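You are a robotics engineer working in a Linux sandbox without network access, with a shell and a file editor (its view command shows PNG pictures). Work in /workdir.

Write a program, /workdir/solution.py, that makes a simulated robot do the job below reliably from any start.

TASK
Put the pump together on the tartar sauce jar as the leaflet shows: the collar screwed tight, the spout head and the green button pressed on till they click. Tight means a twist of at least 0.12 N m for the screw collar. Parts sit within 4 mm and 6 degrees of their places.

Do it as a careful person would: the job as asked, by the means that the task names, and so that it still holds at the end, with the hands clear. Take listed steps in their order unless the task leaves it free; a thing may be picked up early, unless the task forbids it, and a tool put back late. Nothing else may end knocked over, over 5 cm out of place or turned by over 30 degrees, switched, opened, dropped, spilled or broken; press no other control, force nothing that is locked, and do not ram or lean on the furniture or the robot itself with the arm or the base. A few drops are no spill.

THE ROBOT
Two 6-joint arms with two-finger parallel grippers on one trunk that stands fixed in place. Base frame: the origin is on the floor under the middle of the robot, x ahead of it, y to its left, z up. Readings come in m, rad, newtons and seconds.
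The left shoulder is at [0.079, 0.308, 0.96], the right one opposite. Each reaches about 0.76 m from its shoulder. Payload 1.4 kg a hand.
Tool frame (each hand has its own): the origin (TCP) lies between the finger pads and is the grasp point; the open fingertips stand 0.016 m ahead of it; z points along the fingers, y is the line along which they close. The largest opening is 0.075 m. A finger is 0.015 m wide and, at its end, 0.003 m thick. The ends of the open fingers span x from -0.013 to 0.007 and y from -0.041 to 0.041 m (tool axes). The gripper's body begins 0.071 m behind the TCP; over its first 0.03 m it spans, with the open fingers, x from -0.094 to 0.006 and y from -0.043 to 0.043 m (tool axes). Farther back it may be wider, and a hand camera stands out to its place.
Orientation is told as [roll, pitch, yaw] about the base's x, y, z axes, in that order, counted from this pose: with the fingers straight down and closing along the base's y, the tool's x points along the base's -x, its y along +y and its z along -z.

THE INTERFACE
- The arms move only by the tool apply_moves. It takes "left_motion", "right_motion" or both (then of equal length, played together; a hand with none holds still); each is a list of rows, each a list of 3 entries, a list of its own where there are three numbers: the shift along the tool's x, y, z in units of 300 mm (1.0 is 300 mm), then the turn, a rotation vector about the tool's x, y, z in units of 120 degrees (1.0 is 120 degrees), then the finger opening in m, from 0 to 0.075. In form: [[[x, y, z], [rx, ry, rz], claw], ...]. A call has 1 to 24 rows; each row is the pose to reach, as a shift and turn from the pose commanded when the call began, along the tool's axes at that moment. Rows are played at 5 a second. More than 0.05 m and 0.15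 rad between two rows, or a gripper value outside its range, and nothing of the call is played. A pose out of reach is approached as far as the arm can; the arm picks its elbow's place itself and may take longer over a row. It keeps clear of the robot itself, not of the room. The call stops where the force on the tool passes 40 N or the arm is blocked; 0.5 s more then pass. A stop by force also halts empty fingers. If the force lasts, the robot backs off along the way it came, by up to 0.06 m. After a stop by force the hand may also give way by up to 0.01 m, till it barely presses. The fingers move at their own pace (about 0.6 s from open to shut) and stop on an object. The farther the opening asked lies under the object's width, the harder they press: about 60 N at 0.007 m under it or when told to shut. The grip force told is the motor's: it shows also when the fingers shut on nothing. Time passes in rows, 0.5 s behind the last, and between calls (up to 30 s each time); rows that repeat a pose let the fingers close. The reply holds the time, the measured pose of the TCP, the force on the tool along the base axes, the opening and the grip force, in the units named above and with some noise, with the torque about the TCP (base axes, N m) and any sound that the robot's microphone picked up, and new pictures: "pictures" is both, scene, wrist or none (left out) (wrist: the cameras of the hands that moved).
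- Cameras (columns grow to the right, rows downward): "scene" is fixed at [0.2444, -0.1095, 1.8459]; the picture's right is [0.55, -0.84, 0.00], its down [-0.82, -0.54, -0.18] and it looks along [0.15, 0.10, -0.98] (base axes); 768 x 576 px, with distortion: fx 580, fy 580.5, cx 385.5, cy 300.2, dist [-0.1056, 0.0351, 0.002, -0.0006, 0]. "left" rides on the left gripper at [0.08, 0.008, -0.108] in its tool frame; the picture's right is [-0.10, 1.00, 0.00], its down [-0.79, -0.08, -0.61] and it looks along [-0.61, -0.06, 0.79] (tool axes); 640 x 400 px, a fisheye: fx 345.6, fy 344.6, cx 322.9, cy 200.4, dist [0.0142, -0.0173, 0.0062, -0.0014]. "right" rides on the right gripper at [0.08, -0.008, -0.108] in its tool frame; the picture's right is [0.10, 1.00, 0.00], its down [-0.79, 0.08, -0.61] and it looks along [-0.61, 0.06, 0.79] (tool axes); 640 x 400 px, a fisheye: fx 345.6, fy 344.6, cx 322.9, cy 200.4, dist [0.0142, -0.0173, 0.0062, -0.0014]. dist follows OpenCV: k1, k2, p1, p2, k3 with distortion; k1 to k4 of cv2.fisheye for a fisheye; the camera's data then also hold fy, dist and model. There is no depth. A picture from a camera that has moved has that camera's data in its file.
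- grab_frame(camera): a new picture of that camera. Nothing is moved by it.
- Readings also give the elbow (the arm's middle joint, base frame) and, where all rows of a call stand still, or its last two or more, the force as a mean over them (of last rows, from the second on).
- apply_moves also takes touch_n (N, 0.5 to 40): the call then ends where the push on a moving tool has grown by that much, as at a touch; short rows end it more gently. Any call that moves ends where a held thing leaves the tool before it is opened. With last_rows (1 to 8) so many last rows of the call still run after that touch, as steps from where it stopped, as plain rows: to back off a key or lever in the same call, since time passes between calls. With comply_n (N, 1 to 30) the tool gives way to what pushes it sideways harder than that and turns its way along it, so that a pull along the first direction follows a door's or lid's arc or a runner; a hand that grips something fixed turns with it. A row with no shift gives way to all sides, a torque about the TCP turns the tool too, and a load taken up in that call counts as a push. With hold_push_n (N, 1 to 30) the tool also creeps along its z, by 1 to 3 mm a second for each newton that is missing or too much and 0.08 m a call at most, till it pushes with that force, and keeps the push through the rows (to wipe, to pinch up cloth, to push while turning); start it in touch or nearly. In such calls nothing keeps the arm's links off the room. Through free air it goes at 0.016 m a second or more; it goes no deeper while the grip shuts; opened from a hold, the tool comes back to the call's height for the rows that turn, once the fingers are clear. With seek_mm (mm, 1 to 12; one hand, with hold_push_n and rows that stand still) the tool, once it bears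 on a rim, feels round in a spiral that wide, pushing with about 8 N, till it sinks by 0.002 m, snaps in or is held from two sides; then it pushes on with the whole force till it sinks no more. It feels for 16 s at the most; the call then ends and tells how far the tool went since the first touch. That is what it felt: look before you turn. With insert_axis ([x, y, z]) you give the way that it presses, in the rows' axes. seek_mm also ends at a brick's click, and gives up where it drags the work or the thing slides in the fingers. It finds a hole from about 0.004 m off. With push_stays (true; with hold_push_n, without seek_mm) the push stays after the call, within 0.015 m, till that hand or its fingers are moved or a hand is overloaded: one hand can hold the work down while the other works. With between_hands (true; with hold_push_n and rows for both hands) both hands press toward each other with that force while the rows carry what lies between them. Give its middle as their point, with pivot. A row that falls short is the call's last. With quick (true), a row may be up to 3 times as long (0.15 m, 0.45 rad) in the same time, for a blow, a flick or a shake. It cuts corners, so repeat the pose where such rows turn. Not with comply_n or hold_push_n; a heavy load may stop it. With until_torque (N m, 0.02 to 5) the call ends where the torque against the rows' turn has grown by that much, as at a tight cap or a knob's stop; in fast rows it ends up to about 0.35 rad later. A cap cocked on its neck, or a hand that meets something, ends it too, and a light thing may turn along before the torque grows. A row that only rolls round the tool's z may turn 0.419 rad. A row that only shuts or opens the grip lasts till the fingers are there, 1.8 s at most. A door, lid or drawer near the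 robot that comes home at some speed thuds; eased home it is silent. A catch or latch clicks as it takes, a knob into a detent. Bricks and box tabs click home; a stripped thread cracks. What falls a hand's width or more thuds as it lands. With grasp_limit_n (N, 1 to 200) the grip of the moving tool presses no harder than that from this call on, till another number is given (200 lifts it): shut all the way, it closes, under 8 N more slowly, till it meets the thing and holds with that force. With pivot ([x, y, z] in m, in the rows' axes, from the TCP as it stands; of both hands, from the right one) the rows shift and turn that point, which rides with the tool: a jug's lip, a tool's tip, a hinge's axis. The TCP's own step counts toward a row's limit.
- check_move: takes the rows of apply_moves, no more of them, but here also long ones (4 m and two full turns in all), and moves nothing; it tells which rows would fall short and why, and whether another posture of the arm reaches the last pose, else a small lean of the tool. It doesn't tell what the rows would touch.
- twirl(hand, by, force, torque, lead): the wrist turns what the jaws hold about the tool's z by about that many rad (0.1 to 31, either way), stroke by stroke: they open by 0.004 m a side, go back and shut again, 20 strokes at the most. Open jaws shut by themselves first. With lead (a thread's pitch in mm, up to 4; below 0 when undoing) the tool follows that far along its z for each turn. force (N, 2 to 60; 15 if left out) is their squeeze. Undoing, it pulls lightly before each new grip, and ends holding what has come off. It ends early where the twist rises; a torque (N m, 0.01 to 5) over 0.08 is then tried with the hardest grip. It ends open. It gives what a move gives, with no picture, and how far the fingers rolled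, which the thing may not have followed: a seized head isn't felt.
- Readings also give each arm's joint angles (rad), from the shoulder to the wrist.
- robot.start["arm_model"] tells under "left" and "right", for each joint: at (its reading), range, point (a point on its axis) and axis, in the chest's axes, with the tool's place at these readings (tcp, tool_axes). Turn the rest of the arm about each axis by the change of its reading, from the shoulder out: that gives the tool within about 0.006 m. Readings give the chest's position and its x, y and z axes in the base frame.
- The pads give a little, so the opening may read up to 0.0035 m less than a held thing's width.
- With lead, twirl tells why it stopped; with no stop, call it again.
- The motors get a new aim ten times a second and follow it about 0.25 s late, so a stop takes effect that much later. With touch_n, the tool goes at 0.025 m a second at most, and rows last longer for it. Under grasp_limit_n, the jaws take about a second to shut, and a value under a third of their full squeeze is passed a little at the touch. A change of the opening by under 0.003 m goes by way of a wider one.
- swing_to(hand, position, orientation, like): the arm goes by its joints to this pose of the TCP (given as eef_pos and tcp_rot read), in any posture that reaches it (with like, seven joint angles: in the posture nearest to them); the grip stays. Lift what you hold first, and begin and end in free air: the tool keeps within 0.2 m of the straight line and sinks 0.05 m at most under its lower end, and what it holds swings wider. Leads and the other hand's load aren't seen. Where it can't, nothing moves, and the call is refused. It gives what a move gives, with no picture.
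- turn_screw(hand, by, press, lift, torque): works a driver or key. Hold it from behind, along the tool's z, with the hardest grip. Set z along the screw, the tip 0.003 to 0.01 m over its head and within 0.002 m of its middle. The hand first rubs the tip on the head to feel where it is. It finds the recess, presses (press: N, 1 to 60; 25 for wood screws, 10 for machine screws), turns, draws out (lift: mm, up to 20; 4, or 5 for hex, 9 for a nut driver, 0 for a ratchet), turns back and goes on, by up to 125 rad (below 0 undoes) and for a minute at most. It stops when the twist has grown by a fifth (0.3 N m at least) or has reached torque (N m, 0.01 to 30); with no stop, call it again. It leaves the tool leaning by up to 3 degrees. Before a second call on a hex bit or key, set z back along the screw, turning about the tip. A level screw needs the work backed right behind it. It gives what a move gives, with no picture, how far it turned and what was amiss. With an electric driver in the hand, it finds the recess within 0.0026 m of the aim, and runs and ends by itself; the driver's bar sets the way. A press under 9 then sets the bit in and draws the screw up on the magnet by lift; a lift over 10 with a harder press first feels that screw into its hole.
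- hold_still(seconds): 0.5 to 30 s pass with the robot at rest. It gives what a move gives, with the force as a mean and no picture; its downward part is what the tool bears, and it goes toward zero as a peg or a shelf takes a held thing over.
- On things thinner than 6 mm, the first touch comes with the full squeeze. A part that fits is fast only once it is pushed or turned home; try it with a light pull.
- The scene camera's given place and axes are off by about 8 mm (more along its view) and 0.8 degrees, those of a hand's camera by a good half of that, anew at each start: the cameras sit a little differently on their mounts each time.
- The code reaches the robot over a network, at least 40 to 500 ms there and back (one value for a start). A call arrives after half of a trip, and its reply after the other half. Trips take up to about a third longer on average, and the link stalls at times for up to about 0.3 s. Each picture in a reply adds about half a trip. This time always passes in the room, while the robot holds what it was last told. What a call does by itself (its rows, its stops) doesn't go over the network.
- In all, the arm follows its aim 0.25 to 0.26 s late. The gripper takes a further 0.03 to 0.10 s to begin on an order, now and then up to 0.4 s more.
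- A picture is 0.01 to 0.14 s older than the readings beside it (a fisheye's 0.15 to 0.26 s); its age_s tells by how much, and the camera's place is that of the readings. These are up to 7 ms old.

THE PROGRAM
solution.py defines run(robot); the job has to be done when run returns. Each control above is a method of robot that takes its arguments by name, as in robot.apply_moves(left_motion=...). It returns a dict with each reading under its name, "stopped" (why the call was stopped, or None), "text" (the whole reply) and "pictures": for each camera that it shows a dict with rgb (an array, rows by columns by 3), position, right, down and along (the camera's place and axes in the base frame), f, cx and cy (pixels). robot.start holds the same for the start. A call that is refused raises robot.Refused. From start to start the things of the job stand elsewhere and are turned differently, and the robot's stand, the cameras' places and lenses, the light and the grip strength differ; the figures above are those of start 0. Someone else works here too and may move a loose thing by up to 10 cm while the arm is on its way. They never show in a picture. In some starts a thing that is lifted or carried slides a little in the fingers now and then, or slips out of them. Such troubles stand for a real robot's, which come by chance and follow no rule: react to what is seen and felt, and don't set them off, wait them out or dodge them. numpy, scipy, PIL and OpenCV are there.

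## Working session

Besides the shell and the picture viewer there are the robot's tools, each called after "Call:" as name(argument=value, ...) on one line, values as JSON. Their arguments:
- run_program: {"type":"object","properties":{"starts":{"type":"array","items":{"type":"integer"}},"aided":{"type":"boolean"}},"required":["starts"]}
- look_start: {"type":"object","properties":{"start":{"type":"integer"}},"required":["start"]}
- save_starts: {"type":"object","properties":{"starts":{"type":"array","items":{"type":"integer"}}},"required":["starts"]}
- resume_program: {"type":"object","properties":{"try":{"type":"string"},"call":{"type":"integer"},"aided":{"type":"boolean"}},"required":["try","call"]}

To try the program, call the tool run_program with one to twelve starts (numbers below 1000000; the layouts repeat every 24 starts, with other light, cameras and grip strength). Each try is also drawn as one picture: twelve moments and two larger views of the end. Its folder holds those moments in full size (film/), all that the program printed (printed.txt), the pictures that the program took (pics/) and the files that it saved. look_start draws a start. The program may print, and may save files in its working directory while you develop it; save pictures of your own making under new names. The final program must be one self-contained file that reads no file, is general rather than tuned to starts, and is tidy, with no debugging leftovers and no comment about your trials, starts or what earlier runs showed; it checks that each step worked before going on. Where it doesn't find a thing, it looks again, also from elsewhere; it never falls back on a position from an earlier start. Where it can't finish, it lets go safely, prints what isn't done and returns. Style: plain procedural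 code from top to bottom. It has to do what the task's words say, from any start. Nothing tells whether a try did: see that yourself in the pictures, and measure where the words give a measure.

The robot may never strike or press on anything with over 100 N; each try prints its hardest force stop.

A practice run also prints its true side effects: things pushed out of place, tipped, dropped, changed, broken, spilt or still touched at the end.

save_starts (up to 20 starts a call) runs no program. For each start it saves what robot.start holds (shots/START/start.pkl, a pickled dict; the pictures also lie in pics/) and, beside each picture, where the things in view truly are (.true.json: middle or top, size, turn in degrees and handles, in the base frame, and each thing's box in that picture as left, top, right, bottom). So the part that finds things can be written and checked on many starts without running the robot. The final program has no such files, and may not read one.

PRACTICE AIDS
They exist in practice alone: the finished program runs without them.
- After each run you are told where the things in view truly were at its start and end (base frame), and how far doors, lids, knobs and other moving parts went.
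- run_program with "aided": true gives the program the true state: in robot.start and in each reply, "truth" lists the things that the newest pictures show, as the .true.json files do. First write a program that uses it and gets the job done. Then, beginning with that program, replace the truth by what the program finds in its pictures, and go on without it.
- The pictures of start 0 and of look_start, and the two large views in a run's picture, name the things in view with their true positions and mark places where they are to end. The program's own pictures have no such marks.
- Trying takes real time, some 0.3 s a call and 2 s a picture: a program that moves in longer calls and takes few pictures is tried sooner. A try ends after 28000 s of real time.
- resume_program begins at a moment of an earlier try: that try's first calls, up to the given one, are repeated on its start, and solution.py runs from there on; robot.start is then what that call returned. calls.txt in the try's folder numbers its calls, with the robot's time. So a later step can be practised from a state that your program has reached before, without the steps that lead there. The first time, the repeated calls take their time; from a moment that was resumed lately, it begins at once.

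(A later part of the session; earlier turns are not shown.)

View /workdir/runs/021_start38/film.png

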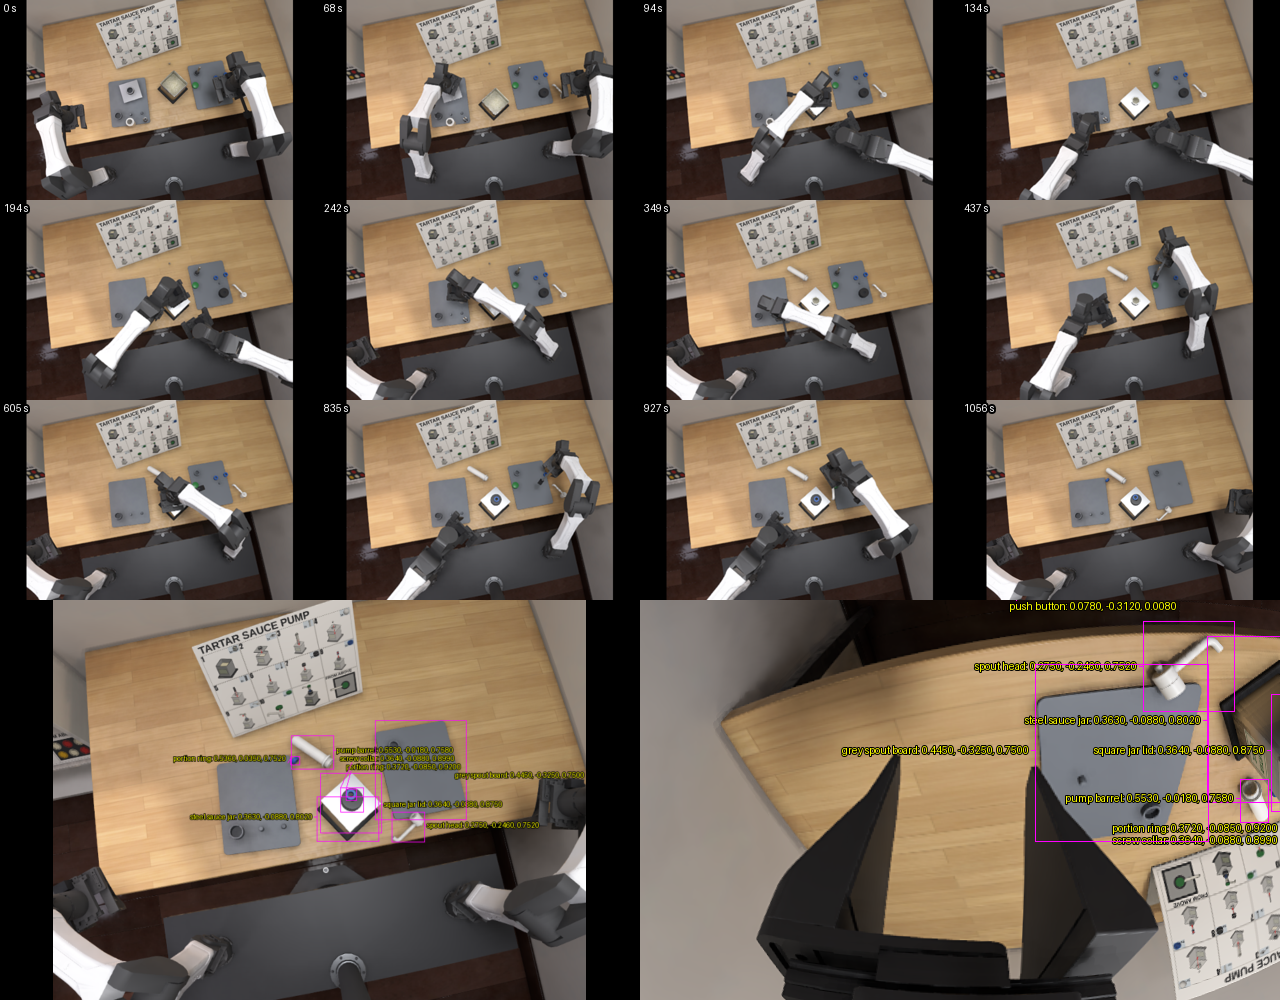

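```bash
cd /workdir; cat src/45_find.py; grep -n "def new_world" -A14 src/30_cam.py
```

```text
# ---------------------------------------------------------------- finding things

CELL = .004
LEVELS = np.array([.004, .009, .017, .026, .045, .065, .09, .118])
GRID = np.stack(np.meshgrid(np.arange(.244, .8, CELL), np.arange(-.6, .6, CELL), TABLE, indexing="ij"), -1)[:, :, 0]
# How things look beside the table's wood: lightness, blueness, greenness and fine detail, and how much each varies.
COLOURS = {"wood": ((0, .01, 0, -4.9), (.2, .07, .025, .5)), "board": ((-.19, .58, -.08, -5.1), (.15, .04, .025, .45)),
           "jar": ((-.3, .4, -.04, -4.4), (.45, .1, .04, .8)), "lid": ((-.12, .48, -.07, -5), (.2, .05, .025, .55)),
           "barrel": ((-.03, .34, -.05, -5.1), (.2, .09, .025, .45)), "ball": ((-.16, .34, -.06, -2.95), (.18, .13, .03, .45)),
           "spring": ((-.18, .33, -.06, -2.7), (.2, .18, .03, .4)), "plunger": ((-.45, .32, -.06, -4.6), (.13, .1, .03, .55)),
           "collar": ((-1.08, .49, -.08, -3.9), (.28, .08, .04, 1)), "ring": ((-.6, 1.38, -.12, -2.6), (.35, .22, .06, .8)),
           "spout": ((.18, .44, -.06, -4.1), (.25, .07, .025, .65)), "button": ((-.46, .63, .45, -4.1), (.22, .15, .13, .9)),
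           "leaflet": ((.1, .44, -.06, -4), (.4, .08, .03, 1.2))}
# The parts of each shape whose upper rims are looked for as well.
RIMS = {"jar": (1,), "lid": (0, 1), "barrel": (1, 2), "collar": (0,)}
UNROUND = ("jar", "lid", "spout", "pump board", "spout board")
LEAST_SCORE = .14


def colour_picture(view):
    """The view in the terms of COLOURS."""
    if "colours" not in view:
        logs = np.log(cv2.GaussianBlur(view["rgb"].astype(np.float32), (0, 0), .8) + 8)
        table = GRID[::4, ::4].reshape(-1, 3)
        pixels = project(view, table)
        seen = sample(logs, pixels)
        wood = (sample(view["free"], pixels) > 0) & (seen[:, 0] - seen[:, 2] > .2) & ((table - view["pose"][0]) @ view["pose"][1][:, 2] > 0)
        logs -= np.median(seen[wood], 0) if wood.sum() > 10 else (5.1, 4.9, 4.6)
        light = logs.mean(-1)
        detail = np.log(cv2.GaussianBlur(np.abs(light - cv2.medianBlur(light, 5)), (0, 0), 1.5) + .004)
        view["colours"] = np.dstack([light, logs[..., 2] - logs[..., 0], logs[..., 1] - (logs[..., 0] + logs[..., 2]) / 2, detail]).astype(np.float32)
    return view["colours"]


def likeness(colours, name):
    mean, spread = np.float32(COLOURS[name])
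    off = (colours - mean) / spread
    return (1 + np.einsum("ij,ij->i", off, off) / 8) ** -6 / spread.prod()


def floor_height(things, points):
    """The height of the table under points, or of the board that lies there, or of the lid on the jar."""
    flat, boards = points * [1, 1, 0] + UP * TABLE, [thing for thing in things if "board" in thing["kind"]]
    lids = [thing for thing in things if thing["kind"] == "lid" and thing.get("seated")]
    return TABLE + .008 * (distance(boards, flat + UP * .002, within=.01) < 0) + .1275 * (distance(lids, flat + UP * .126, within=.01) < 0)


def carve(views, floor, names, levels=LEVELS):
    """For each of the named colours, how much each cell over the floor shows it in all the views."""
    cells = (floor + levels[:, None, None, None] * UP).reshape(-1, 3).astype(np.float32)
    sums, counts = np.full((len(names), len(cells)), np.log(.1), np.float32), np.ones(len(cells), np.float32)
    for view in views:
        pose = tuple(part.astype(np.float32) for part in view["pose"])
        near = np.flatnonzero(((cells - pose[0]) @ pose[1][:, 2] > .08) & ((view["name"] == "scene") | (norm(cells - pose[0]) < .6)))
        pixels = project(view, cells[near], pose)
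        shown = sample(view["free"], pixels) > 0
        near, colours = near[shown], sample(colour_picture(view), pixels[shown])
        wood, board = likeness(colours, "wood") * 3 + 10, likeness(colours, "board")
        for row, name in zip(sums, names):
            own = likeness(colours, name)
            row[near] += np.log(own / (own + wood + board * (name != "board")) + .04)
        counts[near] += 1
    return dict(zip(names, np.exp(sums / counts).reshape((len(names), len(levels)) + floor.shape[:2])))


def level_edges(views, cells):
    """The edges that all views agree on at the height of the cells, as directions of twice their angle."""
    sums, counts = np.zeros(cells.shape[:2] + (2,), np.float32), np.full(cells.shape[:2] + (1,), 1.5, np.float32)
    for view in views:
        pixels = project(view, cells).astype(np.float32)
        shown = (sample(view["free"], pixels) > 0) & (unit(view["pose"][0] - cells)[..., 2] > .25) & ((cells - view["pose"][0]) @ view["pose"][1][:, 2] > .08)
        shown = cv2.erode(np.uint8(shown), np.ones((3, 3), np.uint8))[..., None]
        fine = cv2.remap(colour_picture(view), cv2.resize(pixels, None, fx=3, fy=3), None, cv2.INTER_LINEAR)[..., :2]
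        x, y = (cv2.Sobel(fine, -1, k, 1 - k, scale=1 / 4) for k in (0, 1))
        turned = np.dstack([(x * x - y * y).sum(-1), 2 * (x * y).sum(-1)]) / ((x * x + y * y).sum(-1, keepdims=True) + .005)
        sums += cv2.resize(turned, cells.shape[1::-1], interpolation=cv2.INTER_AREA) * shown
        counts += shown
    return sums / counts


def rim_score(part, pose, field):
    """How well the upper rim of a thing's part lies on the edges, with the thing over each cell."""
    on_top = part["points"][:, 2] > part["high"] - .0001
    cells, twice = part["points"][on_top] @ pose[1].T / CELL, 2 * np.arctan2(*(part["along"][on_top] @ pose[1].T).T[1::-1])
    ticks = np.arange(-20, 21)
    marks = np.maximum(1 - np.abs(ticks - cells[:, :2, None]), 0)
    kernels = np.einsum("pi,pj,pk->kij", marks[:, 0], marks[:, 1], -heading(twice)[:, :2] / len(twice))
    return sum(cv2.filter2D(field[..., k], -1, kernels[k], borderType=cv2.BORDER_CONSTANT) for k in (0, 1))


def find_leaflet(white):
    """The leaflet that stands behind the work, if its foot shows in a carved level, and the cells that it hides."""
    labels = cv2.connectedComponents(cv2.morphologyEx(np.uint8(cv2.blur(white, (3, 3)) > .25), cv2.MORPH_OPEN, np.ones((3, 9), np.uint8)))[1]
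    mask = (labels == np.bincount(labels[-2], labels[-2] > 0).argmax()) & (labels > 0)
    columns, behind = np.flatnonzero(mask.any(0)), cv2.dilate(np.uint8(mask), np.ones((7, 9), np.uint8)) > 0
    if not 40 < len(columns) < 160:
        return [], behind
    x, y, _ = GRID[mask.argmax(0)[columns], columns].T
    slopes = np.linspace(-.25, .25, 21)
    fronts = np.median(x - slopes[:, None] * (y - y.mean()), 1)
    best = (np.abs(x - slopes[:, None] * (y - y.mean()) - fronts[:, None]) < CELL).sum(1).argmax()
    return [dict(kind="leaflet", pose=(np.array([fronts[best], y.mean(), TABLE]), turn(-slopes[best] * UP)))], behind


def attitudes(kind):
    """The ways in which a thing may rest, as poses over a point of the floor."""
    yaws = {"jar": (10, 90), "lid": (10, 90), "spout": (12, 360), "pump board": (6, 180), "spout board": (6, 180)}.get(kind, (1, 1))
    poses = [(np.zeros(3), turn(UP * np.radians(yaw))) for yaw in range(0, yaws[1], yaws[0])]
    leans = {"barrel": (.6, 1.52), "spring": (np.pi / 2,), "plunger": (1.63,), "ring": (np.pi / 2,)}.get(kind, ())
    for lean in leans:
        for yaw in range(0, 180 if lean == np.pi / 2 else 360, 15):
            axes = turn(UP * np.radians(yaw)) @ turn([0, lean, 0])
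            poses.append((UP * SHAPES[kind][0]["radius"] * np.sin(lean) - axes[:, 2] * [1, 1, 0] * SHAPES[kind][0]["high"] / 2, axes))
    return poses


def guesses(kind, views, volume, floor, things):
    """The likeliest places of a thing in a carved volume, each with its "colour" score."""
    half = int(max(norm(part["middle"]) + part["size"] for part in SHAPES[kind]) / CELL) + 4
    around = np.stack(np.meshgrid(LEVELS[:len(volume)], *[np.arange(-half, half + 1) * CELL] * 2, indexing="ij"), -1)[..., [1, 2, 0]]
    cells = floor + LEVELS[:len(volume), None, None, None] * UP
    found, volume = [], volume * (distance(things, cells, within=.01) > .003)
    rims = [(SHAPES[kind][k], level_edges(views, floor + UP * SHAPES[kind][k]["high"])) for k in RIMS.get(kind, ())]
    for position, axes in attitudes(kind):
        far = distance([dict(kind=kind, pose=(position, axes))], around, within=.02)
        inside = far < 0
        beside = (far > .004) & (far < .009) & inside.any((1, 2), keepdims=True) & ~inside.any(0)
        kernel = np.float32(inside / inside.sum() - .7 * beside / beside.sum())
        score = sum(cv2.filter2D(level, -1, weights, borderType=cv2.BORDER_CONSTANT) for level, weights in zip(volume, kernel) if weights.any())
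        if axes[2, 2] < .99:
            score = score * (.6 if kind == "ring" else .9)
        elif rims:
            score = score + sum(rim_score(part, (position, axes), field) for part, field in rims) * 2 / len(rims)
        peaks = np.argwhere((score == cv2.dilate(score, np.ones((7, 7)))) & (score > .03))
        for i, k in peaks[np.argsort(-score[tuple(peaks.T)])[:12]]:
            found.append(dict(kind=kind, pose=(floor[i, k] + position, axes), colour=score[i, k]))
    if kind == "plunger":
        found += [dict(kind=kind, pose=compose(thing["pose"], (np.array([.08, .065, .008]), np.eye(3))), colour=.4) for thing in things if thing["kind"] == "spout board"]
    kept = []
    for guess in sorted(found, key=lambda guess: -guess["colour"]):
        middle, up = middle_of(guess), guess["pose"][1][:, 2]
        twins = [norm(middle_of(other) - middle) < .025 and abs(other["pose"][1][:, 2] @ up) > .9 for other in kept]
        if len(kept) < 4 and not any(twins) and distance(things, middle + UP * .012) > -.001:
            kept.append(guess)
    return kept


def best_views(views, thing, things, count=7):
    """The views that show most of a thing, taken in turn from the different cameras."""
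    ranked = {}
    for view in views:
        points = edges(thing, view["pose"][0])[0][::3]
        share = in_sight(view, points, placed(thing_solids(things) + view["solids"]))[1].mean()
        if share > .15:
            ranked.setdefault(view["name"], []).append((-share * view["f"] / norm(middle_of(thing) - view["pose"][0]), view))
    ranked = [(worth / (1 + k), view) for own in ranked.values() for k, (worth, view) in enumerate(sorted(own, key=lambda pair: pair[0]))]
    return [view for _, view in sorted(ranked, key=lambda pair: pair[0])[:count]]


def tipped(guess, downhill, lean):
    """The guess leaning that way from a board's edge, with its lowest point on the table."""
    tip = turn(np.cross(UP, downhill) * lean)
    pose = middle_of(guess) + tip @ (guess["pose"][0] - middle_of(guess)), tip @ guess["pose"][1]
    return dict(guess, pose=raised(pose, TABLE - edges(dict(guess, pose=pose), UP * 9)[0][:, 2].min()))


def refine(guess, views, things):
    """The guess fitted to the views: as it is, or else tilted, as on the edge of a board."""
    kind, views, guess = guess["kind"], best_views(views, guess, things), dict(guess, score=0.0)
    size, twist, upright = SHAPES[kind][0]["size"], .06 * (kind in UNROUND), lean_of(guess["pose"][1]) < .1
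    if not views:
        return guess
    if kind == "ball":
        fit([guess], [freedom(.001, .001, .0003, 0, 0, 0)], views, things)
        return dict(guess, score=guess["colour"] * .7)
    spokes, tries = heading(np.arange(24) * np.pi / 12), []
    low = floor_height(things, middle_of(guess) + spokes * size) < TABLE + .004
    if upright and 0 < low.mean() < 1 and kind not in ("jar", "pump board", "spout board"):
        tries = [tipped(guess, unit(spokes[low].mean(0)), np.arcsin(min(.008 / size / share, .7))) for share in (.9, 1.25, 1.7)]
    if upright:
        fit([guess], [freedom(.003, .003, .0004, .003, .03 * (kind == "spout") + .003, twist, axes=guess["pose"][1])], views, things, .007)
    else:
        tries = [dict(guess)]
    for tilted in tries:
        lean, about = min(.0015 / size, .08) + .05 * (not upright), middle_of(tilted) - tilted["pose"][0]
        fit([tilted], [freedom(.003, .003, .0015, lean, lean, twist if upright else .1, about=about)], views, things, .008)
    return max([guess] + tries, key=lambda found: found["score"] + .02 * (found is guess))


def tidy_axes(thing):
    """Turns a round thing's own axes about its axis till their y is level, and takes the end of a lying spring
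    that is nearer to the robot for its top."""
    (position, axes), kind = thing["pose"], thing["kind"]
    if kind in ("spring", "ring") and axes[2, 2] < .5 and axes[:2, 2] @ (position[:2] - [.06, np.copysign(.3, position[1])]) > 0:
        position, axes = 2 * middle_of(thing) - position, axes * [1, -1, -1]
    if kind not in UNROUND:
        thing["pose"] = position, turn(UP * np.arctan2(axes[1, 2], axes[0, 2])) @ turn([0, lean_of(axes) * (lean_of(axes) > .03), 0])


def find(world, kinds, views, height=None):
    """Adds a thing of each of the kinds to the known things, on the floor or at a height. Returns the kinds that didn't show."""
    things, missing = world["things"], []
    floor = GRID + UP * height if height else GRID * [1, 1, 0] + UP * floor_height(things, GRID)[..., None]
    volumes = carve(views, floor, list({kind.split()[-1] for kind in kinds}), LEVELS[1:2] if "board" in kinds[0] else LEVELS)
    for kind in kinds:
        volume = volumes[kind.split()[-1]] * ~world["behind"]
        tries = guesses(kind, views, volume, floor, things)
        if "board" in kind:
            tries += [dict(guess, pose=(guess["pose"][0], guess["pose"][1] * [-1, -1, 1])) for guess in tries]
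        tries = [refine(guess, views, things) for guess in tries if guess["colour"] > .7 * tries[0]["colour"]]
        best = max(tries, key=lambda guess: guess["score"] + guess["colour"] / 2, default=None)
        note("find", kind, [(round(t["colour"], 2), round(t["score"], 2), round(np.degrees(lean_of(t["pose"][1])))) for t in tries], best and best["pose"][0] * 1e3)  #DBG
        if best and best["score"] > LEAST_SCORE:
            tidy_axes(best)
            things.append(best)
        else:
            missing.append(kind)
    return missing


def survey(world, views):
    """Finds the leaflet, the boards, the jar and the parts in the views of the look round."""
    leaflets, world["behind"] = find_leaflet(carve(views, GRID, ["leaflet"], LEVELS[:1])["leaflet"][0])
    choices = [list(leaflets), list(leaflets)]
    for world["things"], boards in zip(choices, (["pump board", "spout board"], ["spout board", "pump board"])):
        find(world, boards, views)
    world["things"] = max(choices, key=lambda things: sum(thing.get("score", 0) for thing in things))
    find(world, ["jar", "lid", "ring", "ring", "button", "spout", "spring", "barrel", "plunger", "collar", "ball"], views)


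def read_label(world, views):
    """Adds what the views tell of how much print there is on each of the jar's four sides."""
    jar = named(world, "jar")
    across, height = np.meshgrid(np.arange(-.036, .037, .001), np.arange(.04, .086, .001))
    for side, seen in enumerate(jar.setdefault("print", [[], [], [], []])):
        axes = jar["pose"][1] @ turn(UP * side * np.pi / 2)
        points = jar["pose"][0] + np.stack([across, 0 * across - .053, height], -1) @ axes.T
        for view in views:
            line = view["pose"][0] - points.mean((0, 1))
            sharpness = unit(line) @ -axes[:, 1] * view["f"] / norm(line)
            shown = in_sight(view, points[::3, ::3].reshape(-1, 3), placed(thing_solids(lying(world)) + view["solids"]))[1]
            if sharpness > 300 and shown.mean() > .5:
                grey = np.log(sample(view["rgb"], project(view, points)).mean(-1) + 15)
                marks = np.abs(cv2.GaussianBlur(grey, (0, 0), 1) - cv2.GaussianBlur(grey, (0, 0), 3))
                seen.append(np.median(marks[::3, ::3].ravel()[shown]))

280:def new_world(robot):
281-    world = dict(robot=robot, things=[], arms={name: new_arm(robot.start, name) for name in ("left", "right")},
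282-                 sureness=np.diag(np.tile(ERROR_SPREAD, 2) ** -2), marks=np.zeros((0, 2)), looks=np.zeros((0, 128), np.float32))
283-    world["elbow room"] = .028
284-    take_readings(world, robot.start)
285-    return world
286-
287-
```

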